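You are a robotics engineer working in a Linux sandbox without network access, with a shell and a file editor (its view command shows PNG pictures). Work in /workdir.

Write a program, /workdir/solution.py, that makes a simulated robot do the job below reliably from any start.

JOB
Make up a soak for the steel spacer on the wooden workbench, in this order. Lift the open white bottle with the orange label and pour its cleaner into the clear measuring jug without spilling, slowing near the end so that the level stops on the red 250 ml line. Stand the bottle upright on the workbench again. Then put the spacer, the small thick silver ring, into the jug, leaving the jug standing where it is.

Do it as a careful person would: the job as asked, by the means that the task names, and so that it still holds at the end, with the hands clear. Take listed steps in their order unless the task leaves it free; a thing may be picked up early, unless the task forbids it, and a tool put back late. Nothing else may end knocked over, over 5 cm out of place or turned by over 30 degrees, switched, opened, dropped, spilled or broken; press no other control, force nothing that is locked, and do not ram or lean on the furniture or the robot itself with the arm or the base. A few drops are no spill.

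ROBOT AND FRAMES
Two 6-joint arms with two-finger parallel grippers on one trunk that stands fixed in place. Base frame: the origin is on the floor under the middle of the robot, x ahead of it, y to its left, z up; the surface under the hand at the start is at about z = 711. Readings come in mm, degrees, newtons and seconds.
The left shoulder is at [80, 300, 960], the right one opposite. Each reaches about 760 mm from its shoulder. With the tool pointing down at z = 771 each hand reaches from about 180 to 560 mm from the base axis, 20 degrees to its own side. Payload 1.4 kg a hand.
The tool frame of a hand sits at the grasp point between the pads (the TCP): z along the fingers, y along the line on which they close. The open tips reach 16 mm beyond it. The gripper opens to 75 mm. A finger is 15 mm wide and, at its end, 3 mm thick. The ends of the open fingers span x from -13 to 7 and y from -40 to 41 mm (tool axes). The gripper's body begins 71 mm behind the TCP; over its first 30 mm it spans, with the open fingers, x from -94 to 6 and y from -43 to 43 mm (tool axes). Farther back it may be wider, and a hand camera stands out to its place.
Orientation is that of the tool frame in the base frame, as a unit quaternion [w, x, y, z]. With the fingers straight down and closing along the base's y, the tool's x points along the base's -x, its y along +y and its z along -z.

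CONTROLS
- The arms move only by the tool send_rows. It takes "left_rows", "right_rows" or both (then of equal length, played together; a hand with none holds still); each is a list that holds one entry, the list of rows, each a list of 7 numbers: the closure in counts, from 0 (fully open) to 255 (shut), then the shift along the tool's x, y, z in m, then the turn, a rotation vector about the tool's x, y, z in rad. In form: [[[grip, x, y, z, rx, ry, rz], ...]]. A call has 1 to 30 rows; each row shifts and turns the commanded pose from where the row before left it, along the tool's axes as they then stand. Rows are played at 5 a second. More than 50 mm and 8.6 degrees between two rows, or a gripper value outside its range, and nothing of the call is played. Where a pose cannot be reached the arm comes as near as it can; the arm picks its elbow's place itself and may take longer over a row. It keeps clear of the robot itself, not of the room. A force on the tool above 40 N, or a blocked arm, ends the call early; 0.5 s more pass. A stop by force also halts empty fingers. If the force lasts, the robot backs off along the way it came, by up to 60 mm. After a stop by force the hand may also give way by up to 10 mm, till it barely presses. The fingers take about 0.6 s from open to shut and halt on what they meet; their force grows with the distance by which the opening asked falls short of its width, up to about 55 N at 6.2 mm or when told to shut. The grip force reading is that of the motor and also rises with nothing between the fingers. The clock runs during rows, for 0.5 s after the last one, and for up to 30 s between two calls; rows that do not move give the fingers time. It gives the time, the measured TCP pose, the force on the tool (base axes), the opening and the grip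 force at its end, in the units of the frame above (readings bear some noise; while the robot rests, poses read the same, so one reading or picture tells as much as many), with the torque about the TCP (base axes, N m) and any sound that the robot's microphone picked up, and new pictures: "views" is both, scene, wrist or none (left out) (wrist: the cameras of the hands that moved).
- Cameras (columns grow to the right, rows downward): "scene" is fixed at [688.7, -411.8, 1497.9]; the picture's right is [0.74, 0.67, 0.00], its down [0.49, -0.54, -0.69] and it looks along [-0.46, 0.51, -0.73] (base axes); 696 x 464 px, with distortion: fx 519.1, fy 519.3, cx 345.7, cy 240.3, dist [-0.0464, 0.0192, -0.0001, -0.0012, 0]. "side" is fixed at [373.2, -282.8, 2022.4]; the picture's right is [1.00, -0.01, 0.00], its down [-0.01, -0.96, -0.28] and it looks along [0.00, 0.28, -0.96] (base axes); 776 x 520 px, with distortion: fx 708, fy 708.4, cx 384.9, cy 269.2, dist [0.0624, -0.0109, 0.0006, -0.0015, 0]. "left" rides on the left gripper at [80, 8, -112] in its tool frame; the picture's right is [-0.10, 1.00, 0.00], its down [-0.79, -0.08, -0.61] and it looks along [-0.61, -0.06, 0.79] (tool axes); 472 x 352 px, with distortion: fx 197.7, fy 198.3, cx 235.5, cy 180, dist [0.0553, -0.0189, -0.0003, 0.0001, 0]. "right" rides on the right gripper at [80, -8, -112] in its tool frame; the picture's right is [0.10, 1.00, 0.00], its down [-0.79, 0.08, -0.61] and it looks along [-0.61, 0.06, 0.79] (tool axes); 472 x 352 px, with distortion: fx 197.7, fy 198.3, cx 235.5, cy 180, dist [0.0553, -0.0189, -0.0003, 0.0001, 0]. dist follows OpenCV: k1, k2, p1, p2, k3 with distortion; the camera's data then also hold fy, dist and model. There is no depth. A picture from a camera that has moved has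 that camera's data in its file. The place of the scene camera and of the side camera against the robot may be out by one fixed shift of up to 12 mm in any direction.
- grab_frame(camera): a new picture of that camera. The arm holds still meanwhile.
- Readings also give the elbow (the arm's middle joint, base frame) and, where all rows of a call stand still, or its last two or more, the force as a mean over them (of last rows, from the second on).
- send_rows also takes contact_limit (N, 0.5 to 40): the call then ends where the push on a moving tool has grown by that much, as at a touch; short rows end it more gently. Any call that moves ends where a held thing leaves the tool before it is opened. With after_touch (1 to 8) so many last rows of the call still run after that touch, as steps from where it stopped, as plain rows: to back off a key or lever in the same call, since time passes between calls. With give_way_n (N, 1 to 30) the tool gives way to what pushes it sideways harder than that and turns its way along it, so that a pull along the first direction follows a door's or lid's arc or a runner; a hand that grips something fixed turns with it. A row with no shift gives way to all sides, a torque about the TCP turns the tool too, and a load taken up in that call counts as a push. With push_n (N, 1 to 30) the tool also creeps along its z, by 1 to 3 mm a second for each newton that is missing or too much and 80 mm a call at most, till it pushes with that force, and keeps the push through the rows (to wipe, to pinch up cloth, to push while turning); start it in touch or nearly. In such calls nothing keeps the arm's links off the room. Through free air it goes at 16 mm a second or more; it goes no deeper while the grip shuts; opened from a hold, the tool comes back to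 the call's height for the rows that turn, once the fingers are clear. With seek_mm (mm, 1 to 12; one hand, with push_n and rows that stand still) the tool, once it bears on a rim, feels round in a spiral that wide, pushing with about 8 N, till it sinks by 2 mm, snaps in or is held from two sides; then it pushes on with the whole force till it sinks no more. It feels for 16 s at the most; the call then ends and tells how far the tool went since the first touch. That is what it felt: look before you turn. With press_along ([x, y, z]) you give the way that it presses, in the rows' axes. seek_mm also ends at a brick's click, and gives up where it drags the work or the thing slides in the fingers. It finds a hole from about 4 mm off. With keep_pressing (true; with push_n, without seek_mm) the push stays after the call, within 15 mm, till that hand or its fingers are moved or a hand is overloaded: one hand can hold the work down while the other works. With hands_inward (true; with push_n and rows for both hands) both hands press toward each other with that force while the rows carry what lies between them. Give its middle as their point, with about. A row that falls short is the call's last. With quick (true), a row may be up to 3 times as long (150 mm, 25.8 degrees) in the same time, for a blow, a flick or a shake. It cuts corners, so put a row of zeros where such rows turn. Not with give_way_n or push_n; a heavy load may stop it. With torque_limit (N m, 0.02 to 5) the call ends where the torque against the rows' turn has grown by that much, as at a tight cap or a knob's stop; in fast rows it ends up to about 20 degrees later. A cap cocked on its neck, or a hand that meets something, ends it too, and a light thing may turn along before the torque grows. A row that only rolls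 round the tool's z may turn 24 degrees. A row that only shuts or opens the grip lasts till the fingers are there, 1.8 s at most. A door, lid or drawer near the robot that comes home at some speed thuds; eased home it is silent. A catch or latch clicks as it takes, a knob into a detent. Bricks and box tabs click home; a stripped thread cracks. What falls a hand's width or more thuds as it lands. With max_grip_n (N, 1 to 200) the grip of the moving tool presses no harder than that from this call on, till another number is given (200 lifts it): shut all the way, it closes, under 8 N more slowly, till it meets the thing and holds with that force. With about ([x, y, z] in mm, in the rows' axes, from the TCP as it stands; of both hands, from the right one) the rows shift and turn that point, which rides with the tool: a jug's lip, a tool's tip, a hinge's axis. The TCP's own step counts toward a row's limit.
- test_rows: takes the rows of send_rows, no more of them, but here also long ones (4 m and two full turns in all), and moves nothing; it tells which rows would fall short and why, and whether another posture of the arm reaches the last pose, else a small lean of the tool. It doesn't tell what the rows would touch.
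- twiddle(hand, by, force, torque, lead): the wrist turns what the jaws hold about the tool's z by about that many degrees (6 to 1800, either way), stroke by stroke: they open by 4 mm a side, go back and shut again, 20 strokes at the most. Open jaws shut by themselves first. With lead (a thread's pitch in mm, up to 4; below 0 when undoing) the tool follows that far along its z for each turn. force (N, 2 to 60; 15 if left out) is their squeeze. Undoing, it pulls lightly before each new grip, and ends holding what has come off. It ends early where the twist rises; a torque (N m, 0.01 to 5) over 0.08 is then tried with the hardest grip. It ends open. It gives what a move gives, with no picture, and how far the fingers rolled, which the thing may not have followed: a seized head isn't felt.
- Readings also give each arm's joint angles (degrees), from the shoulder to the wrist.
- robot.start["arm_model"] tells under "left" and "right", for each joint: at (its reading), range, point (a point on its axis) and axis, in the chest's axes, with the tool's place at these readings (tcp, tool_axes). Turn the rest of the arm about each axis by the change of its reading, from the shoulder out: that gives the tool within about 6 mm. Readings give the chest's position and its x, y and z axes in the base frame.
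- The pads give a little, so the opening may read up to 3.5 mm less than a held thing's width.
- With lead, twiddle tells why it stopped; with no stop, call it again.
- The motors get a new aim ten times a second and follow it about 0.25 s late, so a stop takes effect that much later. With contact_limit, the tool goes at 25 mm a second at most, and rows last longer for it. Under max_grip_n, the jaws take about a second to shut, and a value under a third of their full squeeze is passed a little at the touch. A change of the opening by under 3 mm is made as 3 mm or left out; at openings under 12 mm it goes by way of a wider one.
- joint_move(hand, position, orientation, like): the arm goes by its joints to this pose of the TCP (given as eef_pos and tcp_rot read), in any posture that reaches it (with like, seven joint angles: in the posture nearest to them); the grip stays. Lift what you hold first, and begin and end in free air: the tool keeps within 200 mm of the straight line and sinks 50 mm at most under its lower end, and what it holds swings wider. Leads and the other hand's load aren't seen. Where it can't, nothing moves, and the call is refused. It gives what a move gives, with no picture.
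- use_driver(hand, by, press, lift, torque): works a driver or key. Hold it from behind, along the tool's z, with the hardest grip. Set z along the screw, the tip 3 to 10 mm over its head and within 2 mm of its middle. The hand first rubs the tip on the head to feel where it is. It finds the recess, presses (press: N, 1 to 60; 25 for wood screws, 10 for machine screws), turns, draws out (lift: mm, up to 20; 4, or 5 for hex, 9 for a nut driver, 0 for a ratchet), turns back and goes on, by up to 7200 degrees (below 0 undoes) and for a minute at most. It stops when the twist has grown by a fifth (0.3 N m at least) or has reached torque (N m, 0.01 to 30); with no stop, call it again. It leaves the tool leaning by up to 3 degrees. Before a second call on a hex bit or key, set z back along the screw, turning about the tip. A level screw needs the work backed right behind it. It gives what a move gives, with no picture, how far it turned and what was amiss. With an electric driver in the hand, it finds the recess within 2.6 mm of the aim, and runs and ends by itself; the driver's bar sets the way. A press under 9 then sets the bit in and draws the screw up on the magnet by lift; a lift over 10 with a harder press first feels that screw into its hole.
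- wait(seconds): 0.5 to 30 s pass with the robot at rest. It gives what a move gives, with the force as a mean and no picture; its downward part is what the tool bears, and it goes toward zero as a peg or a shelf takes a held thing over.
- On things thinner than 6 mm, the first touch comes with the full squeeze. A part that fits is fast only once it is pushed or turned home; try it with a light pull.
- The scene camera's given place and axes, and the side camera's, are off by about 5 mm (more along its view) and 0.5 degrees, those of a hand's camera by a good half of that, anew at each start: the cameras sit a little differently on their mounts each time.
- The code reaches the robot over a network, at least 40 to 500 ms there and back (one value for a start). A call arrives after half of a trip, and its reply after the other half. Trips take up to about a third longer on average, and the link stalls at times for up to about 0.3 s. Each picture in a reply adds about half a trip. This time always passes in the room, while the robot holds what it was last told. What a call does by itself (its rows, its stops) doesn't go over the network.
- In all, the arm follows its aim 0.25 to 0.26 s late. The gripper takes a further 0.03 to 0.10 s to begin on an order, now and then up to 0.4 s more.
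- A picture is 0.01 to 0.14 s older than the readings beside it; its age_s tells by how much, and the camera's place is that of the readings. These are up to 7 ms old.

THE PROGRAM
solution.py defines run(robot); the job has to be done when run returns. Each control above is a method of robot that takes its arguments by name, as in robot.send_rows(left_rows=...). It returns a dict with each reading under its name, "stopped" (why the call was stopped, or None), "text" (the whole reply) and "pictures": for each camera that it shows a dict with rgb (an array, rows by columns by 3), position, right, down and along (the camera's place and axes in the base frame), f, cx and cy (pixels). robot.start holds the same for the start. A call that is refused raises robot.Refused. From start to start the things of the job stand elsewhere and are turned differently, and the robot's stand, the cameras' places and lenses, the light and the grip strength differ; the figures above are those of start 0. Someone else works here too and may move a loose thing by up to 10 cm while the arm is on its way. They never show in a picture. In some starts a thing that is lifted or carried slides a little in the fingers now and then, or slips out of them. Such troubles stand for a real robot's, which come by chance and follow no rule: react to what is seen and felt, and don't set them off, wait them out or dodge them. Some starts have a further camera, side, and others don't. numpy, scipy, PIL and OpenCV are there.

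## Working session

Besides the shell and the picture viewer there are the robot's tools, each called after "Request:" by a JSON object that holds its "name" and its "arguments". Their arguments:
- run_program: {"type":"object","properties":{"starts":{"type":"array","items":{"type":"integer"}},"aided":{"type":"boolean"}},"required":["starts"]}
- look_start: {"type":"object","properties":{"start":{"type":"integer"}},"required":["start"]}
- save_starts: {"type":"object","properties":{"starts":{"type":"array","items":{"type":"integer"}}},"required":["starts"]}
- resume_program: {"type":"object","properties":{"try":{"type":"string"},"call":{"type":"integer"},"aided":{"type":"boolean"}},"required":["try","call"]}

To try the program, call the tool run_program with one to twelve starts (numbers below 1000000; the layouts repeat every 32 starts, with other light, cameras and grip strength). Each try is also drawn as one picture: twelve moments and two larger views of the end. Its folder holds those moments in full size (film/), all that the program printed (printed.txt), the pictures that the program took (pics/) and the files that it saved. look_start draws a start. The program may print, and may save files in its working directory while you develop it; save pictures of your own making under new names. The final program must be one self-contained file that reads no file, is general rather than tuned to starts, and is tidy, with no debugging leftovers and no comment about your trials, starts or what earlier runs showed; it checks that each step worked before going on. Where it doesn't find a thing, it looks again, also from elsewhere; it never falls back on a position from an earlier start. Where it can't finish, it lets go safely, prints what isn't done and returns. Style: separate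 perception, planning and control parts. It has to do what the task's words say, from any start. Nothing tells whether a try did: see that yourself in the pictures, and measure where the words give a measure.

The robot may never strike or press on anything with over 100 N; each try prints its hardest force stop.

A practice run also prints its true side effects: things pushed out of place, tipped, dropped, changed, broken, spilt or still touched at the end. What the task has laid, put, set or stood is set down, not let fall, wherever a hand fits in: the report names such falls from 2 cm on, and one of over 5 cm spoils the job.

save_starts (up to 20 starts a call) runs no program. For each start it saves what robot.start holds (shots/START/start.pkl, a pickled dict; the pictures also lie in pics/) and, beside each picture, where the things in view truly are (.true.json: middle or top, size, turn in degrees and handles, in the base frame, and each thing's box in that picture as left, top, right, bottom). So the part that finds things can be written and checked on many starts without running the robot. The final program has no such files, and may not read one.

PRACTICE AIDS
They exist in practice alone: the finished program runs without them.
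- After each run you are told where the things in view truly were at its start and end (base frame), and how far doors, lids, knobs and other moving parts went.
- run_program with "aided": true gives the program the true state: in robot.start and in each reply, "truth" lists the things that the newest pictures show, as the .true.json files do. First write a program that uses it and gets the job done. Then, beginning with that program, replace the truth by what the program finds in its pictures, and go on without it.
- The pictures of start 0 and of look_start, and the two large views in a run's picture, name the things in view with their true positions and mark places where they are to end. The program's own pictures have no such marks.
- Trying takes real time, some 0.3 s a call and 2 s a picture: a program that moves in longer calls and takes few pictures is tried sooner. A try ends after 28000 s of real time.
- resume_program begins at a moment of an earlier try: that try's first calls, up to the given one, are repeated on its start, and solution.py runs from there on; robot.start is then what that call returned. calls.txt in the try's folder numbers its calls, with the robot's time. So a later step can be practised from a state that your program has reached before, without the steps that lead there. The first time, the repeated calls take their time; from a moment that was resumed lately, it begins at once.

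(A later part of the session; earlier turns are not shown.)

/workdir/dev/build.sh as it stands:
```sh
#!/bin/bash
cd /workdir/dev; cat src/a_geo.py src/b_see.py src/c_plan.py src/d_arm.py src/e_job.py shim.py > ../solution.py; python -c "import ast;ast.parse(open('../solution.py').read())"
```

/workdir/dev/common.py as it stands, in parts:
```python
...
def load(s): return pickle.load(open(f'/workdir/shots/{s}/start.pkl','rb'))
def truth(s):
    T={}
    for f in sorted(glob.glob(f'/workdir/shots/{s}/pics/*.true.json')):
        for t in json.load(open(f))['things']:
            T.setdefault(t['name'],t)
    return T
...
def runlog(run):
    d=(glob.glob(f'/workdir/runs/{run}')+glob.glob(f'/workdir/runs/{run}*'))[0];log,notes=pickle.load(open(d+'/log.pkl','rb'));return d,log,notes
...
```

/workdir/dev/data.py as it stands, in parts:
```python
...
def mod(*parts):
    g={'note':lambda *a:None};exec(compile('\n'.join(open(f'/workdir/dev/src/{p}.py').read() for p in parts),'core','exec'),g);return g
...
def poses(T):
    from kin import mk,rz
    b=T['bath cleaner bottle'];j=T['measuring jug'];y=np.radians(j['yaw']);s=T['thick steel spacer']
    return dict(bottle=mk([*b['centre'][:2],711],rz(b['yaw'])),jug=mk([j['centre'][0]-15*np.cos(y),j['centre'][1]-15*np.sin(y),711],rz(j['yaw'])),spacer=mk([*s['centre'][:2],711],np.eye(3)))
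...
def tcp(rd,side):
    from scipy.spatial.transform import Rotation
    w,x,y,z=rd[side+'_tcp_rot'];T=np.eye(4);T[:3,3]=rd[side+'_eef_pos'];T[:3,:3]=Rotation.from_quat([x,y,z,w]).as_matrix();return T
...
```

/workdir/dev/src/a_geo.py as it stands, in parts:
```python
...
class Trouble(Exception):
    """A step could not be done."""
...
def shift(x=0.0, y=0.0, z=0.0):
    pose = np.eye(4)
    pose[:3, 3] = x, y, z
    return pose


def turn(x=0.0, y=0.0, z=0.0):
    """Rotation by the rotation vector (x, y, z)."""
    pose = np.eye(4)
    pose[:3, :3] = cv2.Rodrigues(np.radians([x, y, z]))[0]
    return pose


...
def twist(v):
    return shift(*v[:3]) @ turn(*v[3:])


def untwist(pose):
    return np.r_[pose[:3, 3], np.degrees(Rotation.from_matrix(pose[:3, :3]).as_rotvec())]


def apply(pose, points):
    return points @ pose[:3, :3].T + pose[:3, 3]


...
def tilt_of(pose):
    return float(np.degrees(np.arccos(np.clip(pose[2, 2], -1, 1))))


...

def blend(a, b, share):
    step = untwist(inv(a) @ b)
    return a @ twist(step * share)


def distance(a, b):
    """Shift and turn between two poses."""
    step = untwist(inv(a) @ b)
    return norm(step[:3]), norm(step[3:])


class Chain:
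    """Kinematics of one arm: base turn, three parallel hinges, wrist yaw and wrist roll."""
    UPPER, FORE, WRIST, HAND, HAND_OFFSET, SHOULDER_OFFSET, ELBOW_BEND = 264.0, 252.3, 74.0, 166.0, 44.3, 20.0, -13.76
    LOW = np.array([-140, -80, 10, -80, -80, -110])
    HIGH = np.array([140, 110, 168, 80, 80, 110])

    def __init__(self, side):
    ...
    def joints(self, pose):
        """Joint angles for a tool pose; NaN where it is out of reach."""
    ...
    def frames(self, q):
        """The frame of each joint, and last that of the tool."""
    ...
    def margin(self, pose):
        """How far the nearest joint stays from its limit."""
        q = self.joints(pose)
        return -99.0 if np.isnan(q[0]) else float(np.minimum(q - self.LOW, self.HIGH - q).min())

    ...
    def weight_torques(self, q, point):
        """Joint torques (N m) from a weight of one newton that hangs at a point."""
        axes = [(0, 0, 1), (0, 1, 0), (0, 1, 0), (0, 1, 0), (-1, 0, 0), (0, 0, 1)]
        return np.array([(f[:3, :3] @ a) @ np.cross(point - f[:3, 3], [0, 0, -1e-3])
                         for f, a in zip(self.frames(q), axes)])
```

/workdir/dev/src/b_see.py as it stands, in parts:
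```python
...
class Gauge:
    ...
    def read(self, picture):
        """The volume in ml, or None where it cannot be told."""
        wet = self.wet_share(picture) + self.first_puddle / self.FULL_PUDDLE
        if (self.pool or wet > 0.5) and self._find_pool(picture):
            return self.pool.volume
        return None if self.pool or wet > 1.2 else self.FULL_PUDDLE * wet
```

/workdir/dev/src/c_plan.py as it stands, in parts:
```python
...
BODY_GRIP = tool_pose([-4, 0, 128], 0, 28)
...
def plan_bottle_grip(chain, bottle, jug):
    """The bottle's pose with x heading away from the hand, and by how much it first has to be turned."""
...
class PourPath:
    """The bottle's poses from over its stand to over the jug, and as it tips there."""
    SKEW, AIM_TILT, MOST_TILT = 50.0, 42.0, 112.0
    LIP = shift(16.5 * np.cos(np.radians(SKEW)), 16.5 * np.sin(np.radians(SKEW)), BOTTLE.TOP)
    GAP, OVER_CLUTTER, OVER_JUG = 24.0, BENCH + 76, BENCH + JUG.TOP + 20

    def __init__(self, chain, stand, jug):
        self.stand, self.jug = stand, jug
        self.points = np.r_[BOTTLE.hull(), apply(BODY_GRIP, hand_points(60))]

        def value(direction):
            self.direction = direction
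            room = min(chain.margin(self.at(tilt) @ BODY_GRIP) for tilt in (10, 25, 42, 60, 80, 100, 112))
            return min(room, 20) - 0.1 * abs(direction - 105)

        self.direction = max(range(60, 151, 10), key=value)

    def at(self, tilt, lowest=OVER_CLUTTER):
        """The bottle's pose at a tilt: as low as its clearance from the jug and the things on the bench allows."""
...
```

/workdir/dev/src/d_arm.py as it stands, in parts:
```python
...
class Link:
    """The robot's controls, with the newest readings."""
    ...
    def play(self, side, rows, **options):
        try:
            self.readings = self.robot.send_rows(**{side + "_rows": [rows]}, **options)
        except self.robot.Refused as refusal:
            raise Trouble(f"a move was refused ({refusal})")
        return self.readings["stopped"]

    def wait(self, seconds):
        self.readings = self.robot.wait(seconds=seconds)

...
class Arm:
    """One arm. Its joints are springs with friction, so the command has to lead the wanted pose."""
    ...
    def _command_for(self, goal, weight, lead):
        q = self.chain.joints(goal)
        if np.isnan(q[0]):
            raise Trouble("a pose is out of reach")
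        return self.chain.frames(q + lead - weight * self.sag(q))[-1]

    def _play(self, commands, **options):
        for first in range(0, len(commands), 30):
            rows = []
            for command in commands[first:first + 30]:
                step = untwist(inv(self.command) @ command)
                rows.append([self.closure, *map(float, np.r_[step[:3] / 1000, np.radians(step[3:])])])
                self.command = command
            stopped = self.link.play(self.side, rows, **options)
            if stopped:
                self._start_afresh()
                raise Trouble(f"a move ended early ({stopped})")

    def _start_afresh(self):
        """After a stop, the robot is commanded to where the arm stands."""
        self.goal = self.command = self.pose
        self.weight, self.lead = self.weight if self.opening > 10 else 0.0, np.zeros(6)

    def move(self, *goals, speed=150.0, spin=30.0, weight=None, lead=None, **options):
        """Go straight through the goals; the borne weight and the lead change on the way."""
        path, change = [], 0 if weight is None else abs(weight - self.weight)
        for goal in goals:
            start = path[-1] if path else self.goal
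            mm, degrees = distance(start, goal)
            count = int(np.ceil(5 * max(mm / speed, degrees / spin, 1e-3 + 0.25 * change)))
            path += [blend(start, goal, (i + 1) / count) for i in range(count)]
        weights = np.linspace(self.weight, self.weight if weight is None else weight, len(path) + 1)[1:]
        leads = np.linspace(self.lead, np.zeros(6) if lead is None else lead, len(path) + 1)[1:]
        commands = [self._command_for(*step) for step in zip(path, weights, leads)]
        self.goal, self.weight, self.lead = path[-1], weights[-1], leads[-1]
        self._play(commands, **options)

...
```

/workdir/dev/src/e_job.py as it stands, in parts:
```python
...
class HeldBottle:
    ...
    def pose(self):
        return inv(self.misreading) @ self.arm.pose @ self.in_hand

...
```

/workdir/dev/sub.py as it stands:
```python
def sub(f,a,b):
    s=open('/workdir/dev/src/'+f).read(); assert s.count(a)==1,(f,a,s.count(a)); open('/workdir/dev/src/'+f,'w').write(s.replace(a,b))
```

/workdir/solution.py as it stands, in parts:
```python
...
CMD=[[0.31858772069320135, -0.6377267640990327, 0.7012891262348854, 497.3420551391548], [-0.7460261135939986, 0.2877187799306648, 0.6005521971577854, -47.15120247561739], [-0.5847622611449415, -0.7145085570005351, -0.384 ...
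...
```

```bash
cd /workdir/dev; cat dry.py | head -60; cat common.py
```

```text
"""kinematic dry run of the job with perfect perception"""
from data import *
import random
G=mod('a_geo','b_see','c_plan','d_arm','e_job');globals().update(G)
def quat(T):
    x,y,z,w=Rotation.from_matrix(T[:3,:3]).as_quat();return [w,x,y,z]
class World: pass
class FakeLink:
    def __init__(s,robot):
        s.W=robot;s.fixed_cameras=['side','scene'];s.T={'left':tool_pose([398,300,884],0,90),'right':tool_pose([398,-300,884],0,90)};s.o={'left':75.,'right':75.};s.t=0;s.upd()
    def upd(s):
        s.readings={'clock':s.t,'pictures':{'left':0,'right':0}}
        for k in s.T: s.readings.update({k+'_eef_pos':s.T[k][:3,3],k+'_tcp_rot':quat(s.T[k]),k+'_grip_width':s.o[k]})
    def play(s,side,rows,**kw):
        W=s.W
        for r in rows:
            assert norm(r[1:4])<0.05 and np.degrees(norm(r[4:]))<8.6,r
            s.T[side]=T=s.T[side]@twist(np.r_[np.array(r[1:4])*1000,np.degrees(r[4:])]);s.t+=.2
            if r[0]==255 and side not in W.held:
                name='spacer' if side=='left' else 'bottle';W.held[side]=(name,inv(T)@W.P[name]);s.o[side]=33. if side=='left' else (59. if T[2,3]<BENCH+180 else 35.)
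            elif r[0]<255:
                s.o[side]=75*(1-r[0]/255)
                if side in W.held:
                    name,_=W.held.pop(side);W.P[name]=shift(*W.P[name][:2,3],BENCH)@turn(z=heading(W.P[name][:,0]))
            if side in W.held: W.P[W.held[side][0]]=T@W.held[side][1]
            ch=Chain(side);m=ch.margin(T);key=W.phase
            W.rec('m',key,m)
            if m>-90:
                B=ch.blocks(T,s.o[side]);hp=apply(T,hand_points(s.o[side]));lp=np.concatenate([np.linspace(b[:,None],b[None],4).reshape(-1,3) for b in B[:4]])
                if not(side=='left' and key=='add_spacer' and norm(T[:2,3]-W.P['jug'][:2,3])<12): W.rec('jug',key,min(clearance(p,W.P['jug'],62,145) for p in(hp,lp)))
                if side=='left': W.rec('bot',key,min(clearance(p,W.P['bottle'],45,250) for p in(hp,lp)) if 'right' not in W.held or tilt_of(W.P['bottle'])<3 else 99)
                W.rec('bench',key,lp[:,2].min()-BENCH)
                o='left' if side=='right' else 'right';op=np.r_[apply(s.T[o],hand_points(75))[::7],np.concatenate(Chain(o).blocks(s.T[o],75)[:4])]
                me=np.r_[hp[::7],lp[::5]]
                if side in W.held and side=='right': me=np.r_[me,apply(W.P['bottle'],BOTTLE.hull()[::11])]
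                W.rec('arms',key,norm(op[:,None]-me[None],axis=-1).min())
        s.upd()
    def wait(s,t): pass
class FakeEyes:
    def __init__(s,link,arms): s.W=link.W
    def calibrate_hands(s): pass
    def align_fixed(s,*a): pass
    def overview(s): return []
    def picture(s,c): return None
    def find(s,shape,*a): return s.W.P[shape.NAME].copy()
    def confirm(s,shape): return []
    def close_look(s,arm,shape,guess,*a): return guess
G['Link']=FakeLink;G['Eyes']=FakeEyes;G['Gauge']=lambda *a:None
HeldBottle.observe=lambda s:s.pose
Arm.sag=lambda s,q:np.zeros(6);Arm.weigh=lambda s:None;Arm._lead_toward=lambda s,g:np.zeros(6)
Arm.touch_down=lambda s,most:s.move(shift(z=-10)@s.goal)
def fill(s,g): s.held.tip(100);s.held.tip(86);return 250
Job.fill=fill
class ST:
    def __init__(s,*a): pass
    def in_jug(s,*a): return True
G['SpacerTrail']=ST
_=lambda s,p:norm(s.link.W.P['spacer'][:2,3]-s.link.W.P['jug'][:2,3])<30
G['print']=lambda *a:None
def trial(P):
import pickle, json, glob, numpy as np, cv2
def load(s): return pickle.load(open(f'/workdir/shots/{s}/start.pkl','rb'))
def truth(s):
    T={}
    for f in sorted(glob.glob(f'/workdir/shots/{s}/pics/*.true.json')):
        for t in json.load(open(f))['things']:
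            T.setdefault(t['name'],t)
    return T
def sheet(ims,cols,path,scale=1):
    h=max(i.shape[0] for i in ims); w=max(i.shape[1] for i in ims)
    rows=(len(ims)+cols-1)//cols
    S=np.zeros((rows*h,cols*w,3),np.uint8)
    for k,i in enumerate(ims):
        S[k//cols*h:k//cols*h+i.shape[0],k%cols*w:k%cols*w+i.shape[1]]=i
    if scale!=1: S=cv2.resize(S,None,fx=scale,fy=scale,interpolation=cv2.INTER_AREA if scale<1 else cv2.INTER_CUBIC)
    cv2.imwrite(path,S[:,:,::-1])
def pics(run,cam):
    out=[]
    for f in sorted(glob.glob(f'/workdir/runs/{run}*/pics/*_{cam}.png')):
        d=json.load(open(f[:-4]+'.json')); d={k:(np.array(v) if isinstance(v,list) else v) for k,v in d.items()}
        d['rgb']=cv2.imread(f)[:,:,::-1].copy(); d['file']=f; d['n']=int(f.split('/')[-1].split('_')[0]); out.append(d)
    return out
def tag(im,t,s=0.6):
    im=np.ascontiguousarray(im).copy(); cv2.putText(im,str(t),(5,18),0,s,(255,255,0),2); return im
def runlog(run):
    d=(glob.glob(f'/workdir/runs/{run}')+glob.glob(f'/workdir/runs/{run}*'))[0];log,notes=pickle.load(open(d+'/log.pkl','rb'));return d,log,notes
def getpic(d,n,cam):
    f=f'{d}/pics/{n:03d}_{cam}.png'
    j=f[:-4]+'.json'
    import os
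    if not os.path.exists(j): j=f'{d}/pics/000_{cam}.json'
    p=json.load(open(j)); p={k:(np.array(v) if isinstance(v,list) else v) for k,v in p.items()}
    p['rgb']=cv2.imread(f)[:,:,::-1].copy();return p
def truth_at(log,n):
    T={}
    for l in log[:n+1]:
        for t in l[2].get('truth') or []: T[t['name']]=t
    return T
def reading_at(log,n):
    return [l[2] for l in log[:n+1] if 'left_eef_pos' in l[2]][-1]
def getpic(d,n,cam=None,log=None,_c={}):
    if d not in _c:
        log=pickle.load(open(d+'/log.pkl','rb'))[0]
        fs=[f for f in sorted(glob.glob(d+'/pics/*.png'),key=lambda f:int(f.split('/')[-1].split('_')[0])) if not f.split('/')[-1].startswith('000')]
        _c[d]=dict(zip([i for i,l in enumerate(log) if l[0]=='grab_frame'],fs))
    f=_c[d][n] if n else f'{d}/pics/000_{cam}.png'
    p=json.load(open(f[:-4]+'.json')); p={k:(np.array(v) if isinstance(v,list) else v) for k,v in p.items()}
    p['rgb']=cv2.imread(f)[:,:,::-1].copy();p['cam']=f.split('_')[-1][:-4];return p
```

```bash
cd /workdir/dev; sed -n 60,90p dry.py; cat > t59.py <<'E'
from data import *;G=mod('a_geo','b_see','c_plan');globals().update(G)
ch=Chain('right');K=np.radians([80, 80, 80, 10, 10, 10])
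def droop(pose):
    q=ch.joints(pose@BODY_GRIP)
    if np.isnan(q[0]): return 9
    s=ch.weight_torques(q,apply(pose,np.array([0,0,75.])))/K
    return distance(ch.frames(q)[-1],ch.frames(q+s)[-1])[1]
for s in range(0,32,2):
    P=poses(truth(s));stand,a=plan_bottle_grip(ch,P['bottle'],P['jug']);stand=stand@turn(z=a)
    path=PourPath(ch,stand,P['jug']);d0=path.direction
    print(s,'dir',d0,np.array([droop(path.at(t)) for t in(0,10,20,30,42,55,70,85,100)])*10,end=' | ')
    o=[]
    for d in range(60,151,15):
        path.direction=d;o.append('%d:%.1f/%d'%(d,10*max(droop(path.at(t)) for t in(42,55,70)),min(ch.margin(path.at(t)@BODY_GRIP) for t in(10,25,42,60,80,100,112))))
    print(' '.join(o))
E
OMP_NUM_THREADS=1 python t59.py
```

```text
def trial(P):
    W=World();W.P={k:v.copy() for k,v in P.items()};W.P['jug']=shift(*P['jug'][:3,3]);W.held={};R={}
    def rec(k,ph,v):
        if v<R.get(k,(1e9,))[0]: R[k]=(v,ph)
    W.rec=rec;J=Job(W)
    for n in('take_bottle','watch_jug','put_bottle_down','take_spacer'):
        def wrapf(f,n):
            def g(*a):
                old,W.phase=W.phase,n;r=f(*a);W.phase=old;return r
            return g
        setattr(J,n,wrapf(getattr(J,n),n))
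    try:
        for st in(J.get_ready,J.pour_cleaner,J.stand_bottle,J.add_spacer): W.phase=st.__name__;st()
    except Trouble as t: R['fail']=(0,W.phase+' '+str(t))
    return R
def layout(seed):
    P=poses(truth(seed%32));rng=np.random.default_rng(seed)
    if seed>=32:
        for _ in range(100):
            Q=dict(P);k=rng.choice(list(P));a=rng.uniform(0,6.3);r=rng.uniform(30,100)
            Q[k]=shift(r*np.cos(a),r*np.sin(a))@P[k]@turn(z=rng.uniform(-180,180))
            D=lambda a,b:norm((Q[a]-Q[b])[:2,3])
            if D('jug','bottle')>135 and D('jug','spacer')>100 and 320<Q[k][0,3]<(600 if k=='spacer' else 540): return Q,k
    return P,'-'
if __name__=='__main__':
    for seed in range(int(sys.argv[1]),int(sys.argv[2])):
        P,k=layout(seed);R=trial(P)
        lim=dict(m=-3,jug=12,bot=20,bench=10,arms=25,fail=1)
        bad={a:'%.0f %s'%b for a,b in R.items() if b[0]<lim[a]}
        if bad: print(seed,k,{a:P[a][:2,3].astype(int).tolist() for a in P},bad,flush=True)
0 dir 110 [12.1 13.4 14.3 14.7 14.  12.8 11.6 11.  10.8] | 60:10.0/-99 75:9.2/-99 90:10.6/2 105:13.2/12 120:15.3/13 135:17.0/-1 150:19.5/-11
2 dir 110 [13.1 14.5 15.4 15.6 14.9 14.  12.9 12.  11.3] | 60:9.4/-99 75:9.1/-99 90:11.7/8 105:14.2/15 120:16.1/7 135:18.1/-5 150:20.4/-13
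4 dir 120 [14.4 16.  16.8 16.5 15.1 14.2 13.2 12.3 11.5] | 60:90.0/-99 75:9.1/-99 90:10.2/-99 105:12.8/11 120:15.1/19 135:16.8/1 150:19.2/-8
6 dir 110 [12.6 14.7 15.9 16.1 15.1 14.2 13.1 12.3 11.5] | 60:9.3/-99 75:9.3/-99 90:11.9/9 105:14.4/16 120:16.2/6 135:18.3/-5 150:20.6/-13
8 dir 110 [13.5 14.9 15.8 15.8 14.8 13.8 12.7 11.9 11.4] | 60:90.0/-99 75:9.0/-99 90:11.6/-99 105:14.1/14 120:16.1/9 135:17.9/-3 150:20.4/-12
10 dir 110 [14.4 15.2 15.5 15.4 14.6 13.5 12.4 11.7 11.2] | 60:90.0/-99 75:9.0/-99 90:11.3/-99 105:13.9/13 120:15.9/10 135:17.6/-2 150:20.1/-11
12 dir 110 [11.5 12.8 14.  14.6 14.1 12.9 11.8 11.1 10.8] | 60:10.0/-99 75:9.2/-42 90:10.7/4 105:13.3/12 120:15.4/12 135:17.1/-2 150:19.5/-11
14 dir 100 [11.1 12.7 14.  14.6 14.1 13.1 11.8 11.  10.6] | 60:9.7/-25 75:9.8/4 90:12.6/11 105:14.8/18 120:16.4/0 135:18.8/-10 150:20.4/-17
16 dir 110 [10.7 13.4 15.1 15.7 14.8 14.  12.9 12.  11.1] | 60:9.7/-99 75:9.1/-19 90:11.7/10 105:14.2/16 120:15.9/5 135:18.1/-6 150:20.2/-14
18 dir 110 [13.6 15.3 16.2 16.2 15.2 14.3 13.2 12.4 11.6] | 60:9.3/-99 75:9.4/-99 90:12.0/7 105:14.5/16 120:16.3/5 135:18.4/-5 150:20.7/-13
20 dir 110 [12.3 14.5 15.7 15.9 14.7 13.8 12.7 11.8 11. ] | 60:9.8/-99 75:9.1/-24 90:11.5/10 105:14.0/15 120:15.8/6 135:17.9/-5 150:20.1/-14
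22 dir 120 [10.6 13.3 15.  15.5 14.6 13.5 12.4 11.7 11.2] | 60:90.0/-99 75:9.3/-99 90:9.6/-99 105:12.2/10 120:14.6/17 135:16.4/4 150:18.5/-6
24 dir 110 [11.1 13.2 14.9 15.6 15.1 14.4 13.3 12.4 11.5] | 60:9.5/-99 75:9.4/-26 90:12.1/10 105:14.5/17 120:16.1/4 135:18.4/-7 150:20.5/-15
26 dir 110 [11.5 13.7 15.  15.4 14.6 13.7 12.5 11.6 10.9] | 60:9.9/-56 75:9.2/-21 90:11.4/10 105:13.9/15 120:15.7/7 135:17.7/-5 150:20.0/-13
28 dir 110 [14.1 15.7 16.2 15.8 14.2 13.  11.9 11.3 11. ] | 60:9.7/-99 75:9.1/-99 90:10.8/-15 105:13.4/12 120:15.5/13 135:17.3/-1 150:19.7/-11
30 dir 110 [12.2 13.5 14.7 15.3 14.9 13.9 12.8 12.  11.3] | 60:9.5/-99 75:9.1/-99 90:11.7/9 105:14.1/15 120:16.0/7 135:18.0/-5 150:20.3/-13
```

```bash
cd /workdir/dev; cat >> t59.py <<'E'
print()
for s in (0,4,8,22,28,30):
    P=poses(truth(s));stand,a=plan_bottle_grip(ch,P['bottle'],P['jug']);stand=stand@turn(z=a)
    path=PourPath(ch,stand,P['jug'])
    for d in(90,95,100):
        path.direction=d;print(s,P['jug'][:2,3],d,*[ch.joints(path.at(t)@BODY_GRIP).round().astype(int) for t in(42,60,80,100,112)])
E
OMP_NUM_THREADS=1 python t59.py 2>&1 | tail -19; python - <<'E'
import sys;sys.path.insert(0,'/workdir/dev')
from common import *
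o=[]
for d in sorted(glob.glob('/workdir/runs/019_*')+glob.glob('/workdir/runs/02[1-3]_*')):
    log,notes=pickle.load(open(d+'/log.pkl','rb'));p=[n for n in notes if n[1]=='pour']
    if p:
        first=[n[4] for n in p if n[7]>5];o.append((round(first[0]) if first else 0,round(max(n[4] for n in p))))
print(sorted(o))
E
```

```text
0 [432.   22.7] 90 [ 41  12 111  18 -21 -24] [ 45  21 105  25 -34 -29] [ 48  31  95  38 -48 -31] [ 51  44  80  58 -61 -29] [ 53  53  66  78 -68 -22]
0 [432.   22.7] 95 [ 39  12 112  16 -17 -30] [ 43  20 107  20 -31 -35] [ 47  29  99  30 -46 -40] [ 51  40  88  44 -61 -40] [ 53  47  78  59 -69 -37]
0 [432.   22.7] 100 [ 37  12 111  15 -12 -35] [ 42  20 109  17 -27 -41] [ 46  27 103  23 -44 -47] [ 50  36  95  31 -60 -52] [ 52  41  88  40 -69 -52]
4 [456.4 109.9] 90 [ 47  29  87  27 -25 -19] [ 50  39  77  39 -37 -23] [ 53  53  58  59 -49 -24] [-9223372036854775808 -9223372036854775808 -9223372036854775808 -9223372036854775808 -9223372036854775808 -9223372036854775808] [-9223372036854775808 -9223372036854775808 -9223372036854775808 -9223372036854775808 -9223372036854775808 -9223372036854775808]
4 [456.4 109.9] 95 [ 46  28  89  24 -21 -24] [ 49  38  80  33 -34 -29] [ 52  49  66  49 -48 -33] [ 55  66  40  74 -61 -32] [-9223372036854775808 -9223372036854775808 -9223372036854775808 -9223372036854775808 -9223372036854775808 -9223372036854775808]
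4 [456.4 109.9] 100 [ 44  28  89  22 -17 -30] [ 48  36  83  29 -31 -36] [ 51  46  72  40 -46 -41] [ 54  58  55  56 -61 -43] [ 56  69  36  74 -69 -42]
8 [520.9  76.9] 90 [ 39  34  80  27 -20 -26] [ 42  43  71  36 -33 -32] [ 45  55  55  52 -47 -36] [-9223372036854775808 -9223372036854775808 -9223372036854775808 -9223372036854775808 -9223372036854775808 -9223372036854775808] [-9223372036854775808 -9223372036854775808 -9223372036854775808 -9223372036854775808 -9223372036854775808 -9223372036854775808]
8 [520.9  76.9] 95 [ 37  34  80  25 -16 -31] [ 41  42  74  31 -30 -38] [ 44  51  62  42 -45 -44] [ 47  64  43  58 -60 -48] [-9223372036854775808 -9223372036854775808 -9223372036854775808 -9223372036854775808 -9223372036854775808 -9223372036854775808]
8 [520.9  76.9] 100 [ 36  34  80  24 -11 -36] [ 40  41  75  27 -26 -44] [ 43  49  67  35 -42 -51] [ 46  58  56  42 -59 -58] [ 48  64  47  49 -68 -63]
22 [424.2 124.9] 90 [ 52  27  90  29 -28 -14] [ 55  38  78  42 -38 -18] [ 57  52  58  64 -50 -18] [-9223372036854775808 -9223372036854775808 -9223372036854775808 -9223372036854775808 -9223372036854775808 -9223372036854775808] [-9223372036854775808 -9223372036854775808 -9223372036854775808 -9223372036854775808 -9223372036854775808 -9223372036854775808]
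22 [424.2 124.9] 95 [ 50  26  91  25 -24 -20] [ 53  36  82  36 -36 -25] [ 56  48  66  54 -49 -27] [ 59  68  36  83 -61 -24] [-9223372036854775808 -9223372036854775808 -9223372036854775808 -9223372036854775808 -9223372036854775808 -9223372036854775808]
22 [424.2 124.9] 100 [ 49  26  92  22 -20 -26] [ 52  35  85  30 -33 -31] [ 56  45  72  44 -48 -35] [ 58  59  53  65 -61 -35] [ 60  76  21  92 -69 -31]
28 [469.5  62. ] 90 [ 41  23  96  22 -22 -24] [ 45  32  88  31 -34 -29] [ 48  43  75  46 -48 -31] [ 51  58  55  68 -61 -30] [ 52  75  25  96 -69 -24]
28 [469.5  62. ] 95 [ 40  23  97  20 -17 -29] [ 44  31  91  26 -31 -35] [ 47  40  81  37 -46 -40] [ 50  52  66  53 -61 -41] [ 52  61  52  69 -69 -39]
28 [469.5  62. ] 100 [ 38  23  97  18 -13 -34] [ 42  31  93  22 -28 -41] [ 46  38  85  30 -44 -47] [ 50  47  75  39 -60 -52] [ 51  53  67  47 -69 -54]
30 [496.8  27.1] 90 [ 35  23  97  20 -18 -29] [ 39  31  91  26 -31 -35] [ 43  40  81  38 -47 -39] [ 46  52  66  54 -61 -40] [ 47  61  51  71 -69 -38]
30 [496.8  27.1] 95 [ 34  23  97  19 -13 -34] [ 38  30  93  22 -28 -41] [ 42  38  85  30 -44 -47] [ 45  47  75  39 -60 -52] [ 47  53  66  49 -69 -53]
30 [496.8  27.1] 100 [ 32  24  96  18  -9 -39] [ 37  30  94  19 -24 -46] [ 41  36  89  23 -41 -54] [ 44  44  82  27 -58 -62] [ 46  48  78  30 -67 -67]
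[(80, 86), (82, 84), (82, 90), (82, 91), (83, 90), (84, 89), (85, 91), (85, 91), (85, 91), (85, 91), (86, 90), (86, 91), (86, 91), (86, 91), (86, 91), (86, 92), (86, 92), (86, 92), (86, 92), (86, 92), (86, 93), (87, 91), (87, 92), (87, 92), (87, 92), (88, 91), (88, 93), (88, 94), (88, 94), (88, 94), (88, 94), (88, 94), (89, 96), (112, 113)]
```

```bash
cd /workdir/dev; cat > t60.py <<'E'
from data import *;G=mod('a_geo','b_see','c_plan');globals().update(G)
import glob
for run in sorted(sum((glob.glob('../runs/%s_*'%a) for a in sys.argv[1].split(',')),[])):
    d,log,notes=runlog(run);o=[]
    for n in notes:
        if n[1]=='held':
            seen,q,pred=n[2:5];g=shift(0,0,128);e=untwist(inv(pred@g)@seen@g)
            o.append('t%d q%.2f[%d %d %d|%d %d %d]'%(tilt_of(pred),q,*e.round()))
    print(run[8:].replace('start',''),' '.join(o))
E
OMP_NUM_THREADS=1 python t60.py 021,022,023,024
```

```text
021_100 t41 q0.51[0 24 14|-3 -3 -1] t41 q0.54[5 2 3|0 0 0] t61 q0.52[-1 -1 -2|-2 -2 0] t62 q0.52[-1 1 0|0 0 0] t81 q0.58[0 1 4|-2 -1 0] t5 q0.50[4 0 -6|-1 1 -1] t0 q0.49[-1 0 0|0 0 0]
021_101 
021_102 t41 q0.56[-2 -14 -8|2 2 2] t41 q0.56[1 0 0|0 0 0] t61 q0.57[0 -1 3|-1 0 1] t61 q0.56[1 -2 0|1 0 0] t80 q0.54[2 -2 0|0 0 2] t3 q0.48[2 -3 -3|0 0 -2] t0 q0.43[0 1 1|0 0 0]
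021_103 t41 q0.51[0 17 -5|0 0 -1] t41 q0.49[1 2 3|0 0 0] t61 q0.51[2 -2 -8|0 -1 -1] t81 q0.52[4 -1 -9|-1 -1 -2] t81 q0.50[0 0 0|0 0 0] t3 q0.31[-3 -2 -1|1 -1 0] t0 q0.33[0 4 -3|-1 2 -2]
021_104 
021_105 t40 q0.22[-12 -15 -13|4 2 -3] t61 q0.23[1 -11 -14|5 3 -4] t1 q0.52[-6 3 -3|2 0 -2] t0 q0.60[2 -6 1|0 0 -1]
021_30 t41 q0.54[3 9 3|0 1 -1] t41 q0.51[1 1 2|0 0 0] t62 q0.63[0 -2 -2|0 0 -1] t81 q0.62[0 -1 -3|0 0 -2] t0 q0.41[1 5 0|0 0 0] t0 q0.43[-1 -3 0|0 0 0]
021_34 t41 q0.51[6 -3 -7|3 0 2] t42 q0.56[0 1 -1|-1 0 0] t61 q0.51[2 -3 0|2 1 2] t81 q0.39[4 0 -1|1 0 2] t3 q0.47[2 -2 -3|2 0 -3] t0 q0.45[0 -1 -5|-1 -1 0]
022_101 t41 q0.62[7 -4 -16|0 2 1] t42 q0.59[1 1 -2|0 0 0] t61 q0.62[1 -2 0|0 -1 1] t80 q0.62[4 -3 -2|0 -1 2] t1 q0.50[2 1 -3|0 0 2] t0 q0.58[-2 -3 1|-1 0 5]
022_104 t41 q0.60[2 5 -1|0 0 0] t62 q0.65[2 0 -1|-1 0 0] t81 q0.62[4 0 -2|-1 0 1] t0 q0.57[3 5 -1|3 0 -3] t0 q0.60[0 -4 -2|-2 0 1]
022_106 t41 q0.51[6 3 0|1 0 -1] t61 q0.59[4 5 -2|-2 1 0] t81 q0.58[3 3 -2|0 0 0] t1 q0.63[7 1 -2|1 0 -2] t0 q0.61[-4 0 2|0 0 -2]
022_107 t41 q0.63[-4 4 -4|-1 1 2] t41 q0.62[0 0 0|0 0 0] t61 q0.61[2 -1 0|0 0 0] t81 q0.59[3 -2 1|-1 0 3] t1 q0.49[0 0 3|0 -1 -1] t0 q0.58[-2 1 0|0 0 0]
022_108 t41 q0.54[3 10 2|-2 -2 0] t41 q0.48[2 1 2|0 0 1] t61 q0.57[-1 -1 -1|-1 -1 -1] t80 q0.53[0 -1 -1|-2 -3 -1] t2 q0.45[1 -1 -3|0 1 1] t0 q0.51[-1 0 0|1 0 -1]
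022_109 t41 q0.57[4 17 -7|-1 2 0] t41 q0.60[1 3 2|0 0 0] t61 q0.58[1 -3 -2|-1 -1 0] t62 q0.55[0 0 -1|0 0 0] t80 q0.49[5 0 -3|0 0 0] t1 q0.50[1 6 -3|0 -1 -1] t0 q0.61[-1 -4 -1|0 0 0]
022_110 t41 q0.58[4 12 -4|0 1 -1] t41 q0.57[1 2 2|0 0 0] t62 q0.54[1 -2 -3|-1 0 0] t81 q0.58[4 -2 -3|0 0 5] t1 q0.47[3 9 -2|0 0 -1] t0 q0.44[-1 -6 0|0 0 -1]
022_111 t41 q0.58[12 5 -9|1 -1 -4] t41 q0.59[3 1 1|0 0 0] t61 q0.64[-2 -3 -7|-1 -4 -1] t62 q0.66[0 1 -1|0 0 0] t81 q0.55[-1 -1 -2|-2 -1 2] t6 q0.49[9 -2 -8|1 -3 -5] t0 q0.53[-7 -1 -3|0 1 1]
022_112 t41 q0.41[-3 4 -8|-1 1 1] t41 q0.41[-1 -1 0|0 1 0] t61 q0.57[3 1 -1|0 0 0] t80 q0.58[4 -1 1|0 -1 1] t2 q0.59[-1 0 -2|0 -1 1] t0 q0.59[0 0 -1|0 0 -1]
022_113 t41 q0.55[-4 2 -8|-1 1 2] t60 q0.58[0 -1 1|-1 0 0] t80 q0.58[0 -4 1|-1 -1 2] t1 q0.48[-3 0 -1|0 0 -4] t0 q0.58[0 1 -1|0 0 2]
023_114 t40 q0.37[14 -5 2|8 -5 5] t41 q0.39[9 -10 -3|1 -4 -1] t41 q0.41[-7 4 -1|-2 -3 -1] t60 q0.57[-20 3 -17|2 -2 -4] t61 q0.58[0 2 -4|1 0 -1] t81 q0.46[-11 7 -16|-1 -1 0] t80 q0.49[4 4 -1|0 0 -1] t16 q0.37[6 6 1|3 -2 -2] t1 q0.40[0 -3 1|2 1 2] t1 q0.41[11 1 -2|0 -1 1]
023_115 t41 q0.50[0 5 0|-1 1 5] t61 q0.52[2 2 -5|0 0 -2] t81 q0.62[5 5 -7|0 1 -1] t4 q0.41[4 6 -2|0 2 -1] t0 q0.45[-5 -6 -1|0 -1 2]
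023_116 t41 q0.17[-18 5 -2|1 -1 -1] t62 q0.16[4 3 9|0 -1 0] t81 q0.11[15 -8 13|1 -1 2] t99 q0.10[6 -3 6|2 0 0] t41 q0.16[-10 1 -4|0 2 0] t62 q0.13[23 -3 15|2 0 -1] t80 q0.13[-4 6 13|2 1 1] t99 q0.10[12 -10 3|0 0 1]
023_117 t41 q0.50[-2 4 -1|0 2 0] t61 q0.55[2 5 -6|0 0 1] t81 q0.56[5 8 -5|-2 0 -3] t81 q0.57[0 1 0|0 0 -1] t3 q0.44[1 8 -2|0 1 -1] t0 q0.52[-2 -2 -2|0 0 0]
023_118 t41 q0.52[-2 32 18|-2 -3 -1] t41 q0.53[4 5 3|-2 0 0] t41 q0.53[1 0 0|0 0 0] t60 q0.55[-1 0 -4|-2 -2 0] t80 q0.57[1 4 -4|-4 -3 -1] t81 q0.55[1 -1 0|0 0 0] t6 q0.45[1 9 -1|-1 1 -1] t0 q0.38[-1 -2 0|1 -1 1]
023_119 t41 q0.43[7 9 2|2 1 -7] t61 q0.49[1 7 -3|-3 -3 6] t81 q0.48[4 8 -1|-3 -4 3] t81 q0.47[1 0 1|-1 0 1] t1 q0.25[-1 3 -1|1 1 0] t0 q0.27[-1 -1 -1|0 0 0]
023_120 t41 q0.43[-3 -4 -4|0 0 0] t61 q0.55[0 1 -1|0 0 3] t81 q0.61[1 1 0|-1 -1 3] t0 q0.54[-2 -4 -3|0 0 -1] t0 q0.54[-1 0 -2|0 0 0]
023_133 t41 q0.55[-2 -10 -10|5 -1 10] t41 q0.54[7 6 -4|-2 1 -6] t42 q0.54[0 5 2|0 0 8] t61 q0.49[2 -2 -3|3 2 7] t80 q0.54[6 2 0|8 2 6] t81 q0.47[5 5 9|0 1 0] t16 q0.70[-1 -5 1|0 1 0] t0 q0.46[-1 2 -2|0 -1 0]
024_105 t41 q0.18[9 1 9|2 2 0] t41 q0.32[3 15 6|1 -15 2] t41 q0.14[6 4 2|3 15 0] t41 q0.21[-12 9 0|1 -30 -1] t41 q0.11[-13 -3 -12|2 30 0] t20 q0.30[-7 0 -1|0 1 0] t15 q0.23[-22 2 -4|2 1 0] t15 q0.58[7 0 -6|2 -15 -2] t14 q0.49[0 3 -1|-1 0 -1]
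024_106 t41 q0.26[7 5 -1|0 -6 -1] t62 q0.58[2 2 0|-1 -5 2] t81 q0.54[3 2 -1|0 -7 3] t5 q0.33[7 2 -1|2 -6 -1] t0 q0.54[-16 -3 5|-1 -5 -1] t0 q0.60[-3 -3 -3|0 0 -1]
024_111 t41 q0.24[-7 6 6|-1 9 -2] t41 q0.09[5 16 11|-2 -13 1] t41 q0.41[15 4 -4|1 22 0] t41 q0.59[2 2 -3|0 1 0] t0 q0.40[-2 -1 -3|0 -5 3] t0 q0.55[9 -6 12|3 2 0] t0 q0.39[-1 1 -5|0 4 2] t41 q0.48[20 5 -14|2 2 -2] t41 q0.59[3 1 0|0 0 -1] t61 q0.65[2 -1 -9|-1 -3 -1] t62 q0.66[-1 1 -1|0 0 0] t81 q0.55[-1 0 -2|-2 -1 1] t3 q0.57[24 -1 -9|1 -4 -6] t0 q0.57[-9 -1 0|1 0 1]
024_116 t41 q0.28[0 2 0|4 10 -3] t42 q0.30[8 0 -3|2 4 2] t42 q0.41[6 7 -7|-2 3 1] t61 q0.63[11 5 -3|-2 4 -4] t80 q0.61[15 6 -2|-1 5 -6] t81 q0.54[-1 2 -1|-3 0 -1] t12 q0.33[-8 -6 3|0 5 -2] t0 q0.44[19 8 0|2 0 1] t0 q0.45[2 0 0|2 1 2]
```

```bash
cd /workdir/dev; python - <<'E'
from sub import sub
sub('d_arm.py','''    def _play(self, commands, **options):
        for first in range(0, len(commands), 30):
            rows = []
            for command in commands[first:first + 30]:
                step = untwist(inv(self.command) @ command)
                rows.append([self.closure, *map(float, np.r_[step[:3] / 1000, np.radians(step[3:])])])
                self.command = command
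            stopped = self.link.play(self.side, rows, **options)
            if stopped:
                self._start_afresh()
                raise Trouble(f"a move ended early ({stopped})")

    def _start_afresh(self):
        """After a stop, the robot is commanded to where the arm stands."""
        self.goal = self.command = self.pose
        self.weight, self.lead = self.weight if self.opening > 10 else 0.0, np.zeros(6)
''','''    def _play(self, commands, **options):
        commands = [pose for a, b in zip([self.command] + commands, commands) for pose in steps_to(a, b, 45, 8)]
        for first in range(0, len(commands), 30):
            batch = commands[first:first + 30]
            steps = [untwist(inv(a) @ b) for a, b in zip([self.command] + batch, batch)]
            rows = [[self.closure, *map(float, np.r_[step[:3] / 1000, np.radians(step[3:])])] for step in steps]
            stopped = self.link.play(self.side, rows, **options)
            self.command = batch[-1]
            if stopped:
                self._start_afresh()
                raise Trouble(f"a move ended early ({stopped})")

    def _start_afresh(self):
        """A stop sets the command to where the arm stands, and a load then draws it down from there."""
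        self.link.wait(0.5)
        self.goal, self.weight, self.lead = self.pose, self.weight * (self.opening > 10), np.zeros(6)
        self.command = self._command_for(self.goal, self.weight, self.lead)
''')
sub('d_arm.py','''            start = path[-1] if path else self.goal
            mm, degrees = distance(start, goal)
            count = int(np.ceil(5 * max(mm / speed, degrees / spin, 1e-3 + 0.25 * change)))
            path += [blend(start, goal, (i + 1) / count) for i in range(count)]
''','''            path += steps_to(path[-1] if path else self.goal, goal, speed / 5, spin / 5, least=1.25 * change)
''')
sub('a_geo.py','''def blend(a, b, share):
    step = untwist(inv(a) @ b)
    return a @ twist(step * share)


def distance(a, b):
    """Shift and turn between two poses."""
    step = untwist(inv(a) @ b)
    return norm(step[:3]), norm(step[3:])
''','''def distance(a, b):
    """Shift and turn between two poses."""
    step = untwist(inv(a) @ b)
    return norm(step[:3]), norm(step[3:])


def steps_to(a, b, mm, degrees, least=1):
    """The poses after equal steps from a to b, none longer than so many mm and degrees."""
    way = untwist(inv(a) @ b)
    count = int(np.ceil(max(norm(way[:3]) / mm, norm(way[3:]) / degrees, least, 1)))
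    return [a @ twist(way * (index + 1) / count) for index in range(count)]
''')
E
grep -n "blend" src/*.py
cat > x_block2.py <<'E'
def run(robot):
    link=Link.__new__(Link);link.robot=robot;link.readings=robot.start
    arm=Arm(link,'right');C=np.array(CMD);arm.closure=255;arm.command=C;arm.weight=5.6;arm.weight_at=apply(inv(BODY_GRIP),np.array([0,0,75.]));before=arm.pose
    try: arm._play([C@twist(np.array(ROW))])
    except Trouble as t: print(t)
    print('before',before[:3,3],'now',arm.pose[:3,3],'command estimate vs before',distance(arm.command,before))
    link.wait(2);print(arm.pose[:3,3])
    arm.move(arm.goal);print(arm.pose[:3,3])
    arm.move(before);print('back',arm.pose[:3,3],distance(arm.pose,before))
E
cat > t57.py <<'E'
from data import *;G=mod('a_geo');globals().update(G)
d,log,notes=runlog('../runs/024_start105');C=tcp(log[0][2],'right')
for n,kw,r in log[:75]:
    if n=='send_rows' and 'right_rows' in kw:
        for row in kw['right_rows'][0]: C=C@twist(np.r_[np.array(row[1:4])*1000,np.degrees(row[4:])])
row=np.array(log[75][1]['right_rows'][0][0][1:])
open('../solution.py','w').write(''.join(open(f'src/{p}.py').read() for p in('a_geo','b_see','c_plan','d_arm'))+open('x_block2.py').read()+f"CMD={C.tolist()}\nROW={np.r_[row[:3]*1000,np.degrees(row[3:])].tolist()}\n")
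E
python t57.py
```

```text
(no output)
```

Request:
{"name": "resume_program", "arguments": {"try": "024_start105", "call": 74, "aided": true}}

```text
start 105: the program ran to its end; ended at 108 s after 5 calls; force stops 0; side effects: cleaner is still touched; picture: runs/028_start105/film.png
truly, at the start (base frame, mm): bath cleaner bottle middle [337.0, -278.0, 835.0], turned -116.0 degrees; measuring jug middle [460.0, 33.0, 783.0], turned -21.0 degrees; wooden workbench top [660.0, -137.0, 711.0], turned -90.0 degrees; thick steel spacer middle [403.0, 172.0, 720.0], turned 21.0 degrees; lid middle [500.0, -430.0, 723.0], turned -90.0 degrees; red bar bush middle [610.0, -310.0, 733.0], turned -90.0 degrees; red bar bush middle [620.0, -400.0, 733.0], turned -90.0 degrees; red test probe middle [600.0, 453.0, 722.0], turned 90.0 degrees; two-core probe lead middle [668.0, 293.0, 714.0]; short end link nut middle [665.0, -160.0, 759.0], turned 90.0 degrees; long end link middle [600.0, -106.0, 742.0], turned -90.0 degrees; short end link middle [665.0, -84.0, 742.0], turned 90.0 degrees; long end link nut middle [600.0, -5.0, 759.0], turned -90.0 degrees; test supply power key middle [755.0, 374.0, 738.0], slid to -0.0 (shut 0.0, open 2.0); grease tub lid middle [730.0, -480.0, 760.0], turned -90.0 degrees; grease tub middle [730.0, -480.0, 736.0], turned -90.0 degrees
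truly, at the end (base frame, mm): bath cleaner bottle middle [474.0, -65.0, 883.0], turned -116.0 degrees; measuring jug middle [460.0, 33.0, 783.0], turned -21.0 degrees; wooden workbench top [660.0, -137.0, 711.0], turned -90.0 degrees; thick steel spacer middle [403.0, 172.0, 720.0], turned 21.0 degrees; long end link nut middle [600.0, -5.0, 759.0], turned -90.0 degrees; long end link middle [600.0, -106.0, 742.0], turned -90.0 degrees; short end link nut middle [665.0, -160.0, 759.0], turned 90.0 degrees; short end link middle [665.0, -84.0, 742.0], turned 90.0 degrees; two-core probe lead middle [668.0, 293.0, 714.0]; red bar bush middle [610.0, -310.0, 733.0], turned -90.0 degrees; red test probe middle [600.0, 453.0, 722.0], turned 90.0 degrees; parts scale tare button middle [764.0, 65.0, 730.0], slid to -0.0 (shut 0.0, open 2.0); parts bath run key middle [789.0, -228.0, 741.0], slid to -0.0 (shut 0.0, open 2.0); red bar bush middle [620.0, -400.0, 733.0], turned -90.0 degrees; lid middle [500.0, -430.0, 723.0], turned -90.0 degrees; test supply power key middle [755.0, 374.0, 738.0], slid to -0.0 (shut 0.0, open 2.0)
truly, parts that move: test supply power key slides from 0 (shut) to 2 (open) mm: -0 at the start, -0 to -0 on the way, -0 at the end; parts scale tare button slides from 0 (shut) to 2 (open) mm: -0 at the start, -0 to -0 on the way, -0 at the end; parts bath run key slides from 0 (shut) to 2 (open) mm: -0 at the start, -0 to -0 on the way, -0 at the end
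a move ended early (stopped in row 1 (right hand): the arm was blocked; the commanded pose is now the measured one)
before [470.8 -61.2 920.1] now [446.3 -74.1 881.8] command estimate vs before (np.float64(2.4107483807321413), np.float64(0.4439429489147054))
[446.2 -74.2 881.6]
[446.2 -74.2 881.6]
back [467.3 -62.5 906.6] (np.float64(14.006784070585276), np.float64(1.4674642543882361))
```

```bash
cd /workdir/dev; cat > t61.py <<'E'
from data import *;G=mod('a_geo','b_see','c_plan');globals().update(G)
ch=Chain('right');K=np.radians([80, 80, 80, 10, 10, 10])
def droop(pose):
    q=ch.joints(pose@BODY_GRIP)
    if np.isnan(q[0]): return 9
    s=ch.weight_torques(q,apply(pose,np.array([0,0,75.])))/K
    return distance(ch.frames(q)[-1],ch.frames(q+s)[-1])[1]
for s in range(0,32):
    P=poses(truth(s));stand,a=plan_bottle_grip(ch,P['bottle'],P['jug']);stand=stand@turn(z=a)
    path=PourPath(ch,stand,P['jug']);d0=path.direction
    ts=(0,10,20,30,42,55,70,85,95,105)
    print(s,P['jug'][:2,3].astype(int),'dir',d0,np.array([droop(path.at(t)) for t in ts])*10,[int(ch.margin(path.at(t)@BODY_GRIP)) for t in ts])
E
python - <<'E'
from sub import sub
sub('c_plan.py','''            room = min(chain.margin(self.at(tilt) @ BODY_GRIP) for tilt in (10, 25, 42, 60, 80, 100, 112))
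            return min(room, 20) - 0.1 * abs(direction - 105)

        self.direction = max(range(60, 151, 10), key=value)
''','''            room = min(chain.margin(self.at(tilt) @ BODY_GRIP) for tilt in (10, 25, 42, 60, 80, 95, self.MOST_TILT))
            return min(room, 12) - 0.1 * abs(direction - self.EASIEST)

        self.direction = max(range(60, 151, 5), key=value)
''')
sub('c_plan.py','''    """The bottle's poses from over its stand to over the jug, and as it tips there."""
    SKEW, AIM_TILT, MOST_TILT = 50.0, 42.0, 112.0
''','''    """The bottle's poses from over its stand to over the jug, and as it tips there.

    It tips toward a heading near EASIEST, since the wrist bears the more of its weight the farther it turns left.
    """
    SKEW, AIM_TILT, MOST_TILT, EASIEST = 50.0, 42.0, 105.0, 90.0
''')
E
OMP_NUM_THREADS=1 python t61.py
```

```text
0 [431  22] dir 90 [12.1 13.1 13.4 12.6 10.6  9.2  9.2 10.6 11.6 12.3] [29, 37, 41, 47, 56, 49, 38, 28, 21, 15]
1 [424  78] dir 100 [10.7 12.7 13.8 13.5 11.7 10.2  9.7 10.4 11.2 11.9] [23, 34, 42, 51, 61, 52, 41, 29, 22, 15]
2 [501  29] dir 90 [13.1 14.2 14.3 13.6 11.7 10.2  9.7 10.4 11.2 11.8] [34, 43, 51, 59, 59, 52, 41, 29, 22, 15]
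3 [497 -52] dir 90 [10.8 12.6 13.9 14.  12.7 11.2 10.3 10.4 10.9 11.4] [24, 35, 42, 49, 59, 57, 45, 32, 24, 16]
4 [456 109] dir 100 [14.4 15.5 15.3 14.1 12.  10.5  9.9 10.5 11.1 11.7] [21, 32, 44, 57, 57, 53, 41, 30, 22, 15]
5 [517  20] dir 90 [13.3 14.9 15.2 14.2 12.1 10.6  9.9 10.5 11.1 11.7] [34, 42, 48, 57, 59, 53, 42, 30, 23, 15]
6 [514  28] dir 90 [12.6 14.3 14.8 14.  11.9 10.4  9.8 10.4 11.1 11.7] [30, 44, 50, 59, 58, 53, 41, 30, 22, 15]
7 [438  58] dir 95 [12.  14.2 14.7 13.6 11.2  9.7  9.5 10.5 11.3 12. ] [28, 31, 37, 45, 61, 51, 39, 29, 22, 15]
8 [520  76] dir 95 [13.5 14.6 14.9 14.2 12.4 10.9 10.2 10.5 11.1 11.6] [35, 49, 61, 66, 55, 51, 42, 31, 23, 15]
9 [445  38] dir 95 [10.6 13.6 14.6 13.8 11.6 10.1  9.6 10.4 11.2 11.9] [18, 23, 32, 43, 61, 52, 41, 29, 22, 15]
10 [503  74] dir 95 [14.4 14.8 14.7 13.9 12.2 10.7 10.  10.5 11.1 11.7] [36, 50, 65, 62, 56, 52, 41, 30, 23, 15]
11 [415 -55] dir 90 [11.  12.6 13.5 13.2 11.4  9.8  9.4 10.4 11.3 12.2] [24, 30, 32, 34, 42, 43, 41, 29, 22, 15]
12 [434  17] dir 90 [11.5 12.6 13.2 12.6 10.7  9.2  9.2 10.6 11.6 12.3] [25, 39, 42, 47, 56, 49, 38, 28, 21, 15]
13 [394  52] dir 95 [11.  12.9 13.6 12.7 10.4  9.   9.2 10.6 11.7 12.4] [24, 31, 35, 41, 55, 48, 38, 28, 21, 14]
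14 [ 433 -103] dir 90 [11.1 12.6 13.6 13.7 12.6 11.1 10.1 10.3 10.8 11.4] [24, 38, 34, 37, 40, 40, 42, 33, 24, 16]
15 [449 -19] dir 90 [11.  13.1 14.  13.5 11.4  9.9  9.5 10.4 11.3 12. ] [24, 31, 36, 41, 53, 53, 41, 29, 22, 15]
16 [452 -34] dir 90 [10.7 13.1 14.3 13.8 11.7 10.2  9.6 10.4 11.2 11.9] [23, 28, 33, 39, 51, 53, 42, 30, 22, 15]
17 [452  -5] dir 90 [ 9.9 11.6 12.9 13.  11.3  9.8  9.5 10.4 11.3 12.1] [21, 32, 39, 45, 55, 52, 40, 29, 22, 15]
18 [523  32] dir 90 [13.6 14.8 15.  14.  12.  10.5  9.9 10.5 11.1 11.7] [35, 48, 54, 62, 57, 53, 41, 30, 22, 15]
19 [484  10] dir 90 [12.4 13.3 13.7 13.3 11.6 10.1  9.7 10.4 11.2 11.9] [29, 43, 49, 56, 61, 52, 41, 29, 22, 15]
20 [452 -21] dir 90 [12.3 14.1 14.7 13.8 11.5 10.   9.5 10.4 11.3 12. ] [29, 33, 36, 40, 53, 53, 41, 29, 22, 15]
21 [475  61] dir 95 [12.  13.9 14.6 13.9 11.8 10.3  9.8 10.4 11.2 11.8] [29, 37, 46, 55, 59, 52, 41, 30, 22, 15]
22 [424 124] dir 105 [10.6 13.1 14.3 14.  12.2 10.7 10.  10.5 11.1 11.7] [23, 35, 46, 57, 59, 54, 42, 30, 23, 15]
23 [404  39] dir 95 [10.8 13.4 14.4 13.3 10.8  9.3  9.3 10.6 11.6 12.3] [24, 26, 30, 37, 54, 50, 39, 28, 21, 15]
24 [485 -22] dir 90 [11.1 13.  14.  13.7 12.1 10.6  9.9 10.4 11.1 11.7] [25, 36, 42, 49, 60, 55, 42, 31, 23, 15]
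25 [396 -63] dir 90 [11.1 12.5 13.3 13.  11.2  9.6  9.3 10.5 11.5 12.3] [24, 38, 32, 34, 37, 39, 41, 29, 22, 15]
26 [438 -27] dir 90 [11.5 13.4 14.1 13.4 11.4  9.8  9.5 10.4 11.3 12.1] [23, 27, 33, 38, 49, 52, 41, 29, 22, 15]
27 [465  31] dir 90 [12.4 14.2 14.6 13.5 11.1  9.6  9.4 10.5 11.4 12.1] [30, 36, 40, 47, 60, 50, 39, 28, 21, 15]
28 [469  61] dir 95 [14.1 15.3 15.1 13.9 11.7 10.2  9.7 10.4 11.2 11.8] [26, 34, 43, 53, 59, 52, 41, 29, 22, 15]
29 [437 -22] dir 90 [10.9 12.9 13.9 13.3 11.3  9.8  9.4 10.4 11.4 12.1] [24, 31, 34, 39, 50, 52, 40, 29, 22, 15]
30 [496  27] dir 90 [12.2 13.3 13.8 13.3 11.7 10.2  9.7 10.4 11.2 11.9] [29, 43, 51, 59, 59, 52, 40, 29, 22, 15]
31 [521  56] dir 95 [13.4 14.8 15.1 14.4 12.6 11.1 10.3 10.6 11.  11.5] [34, 48, 57, 66, 57, 53, 43, 31, 23, 16]
```

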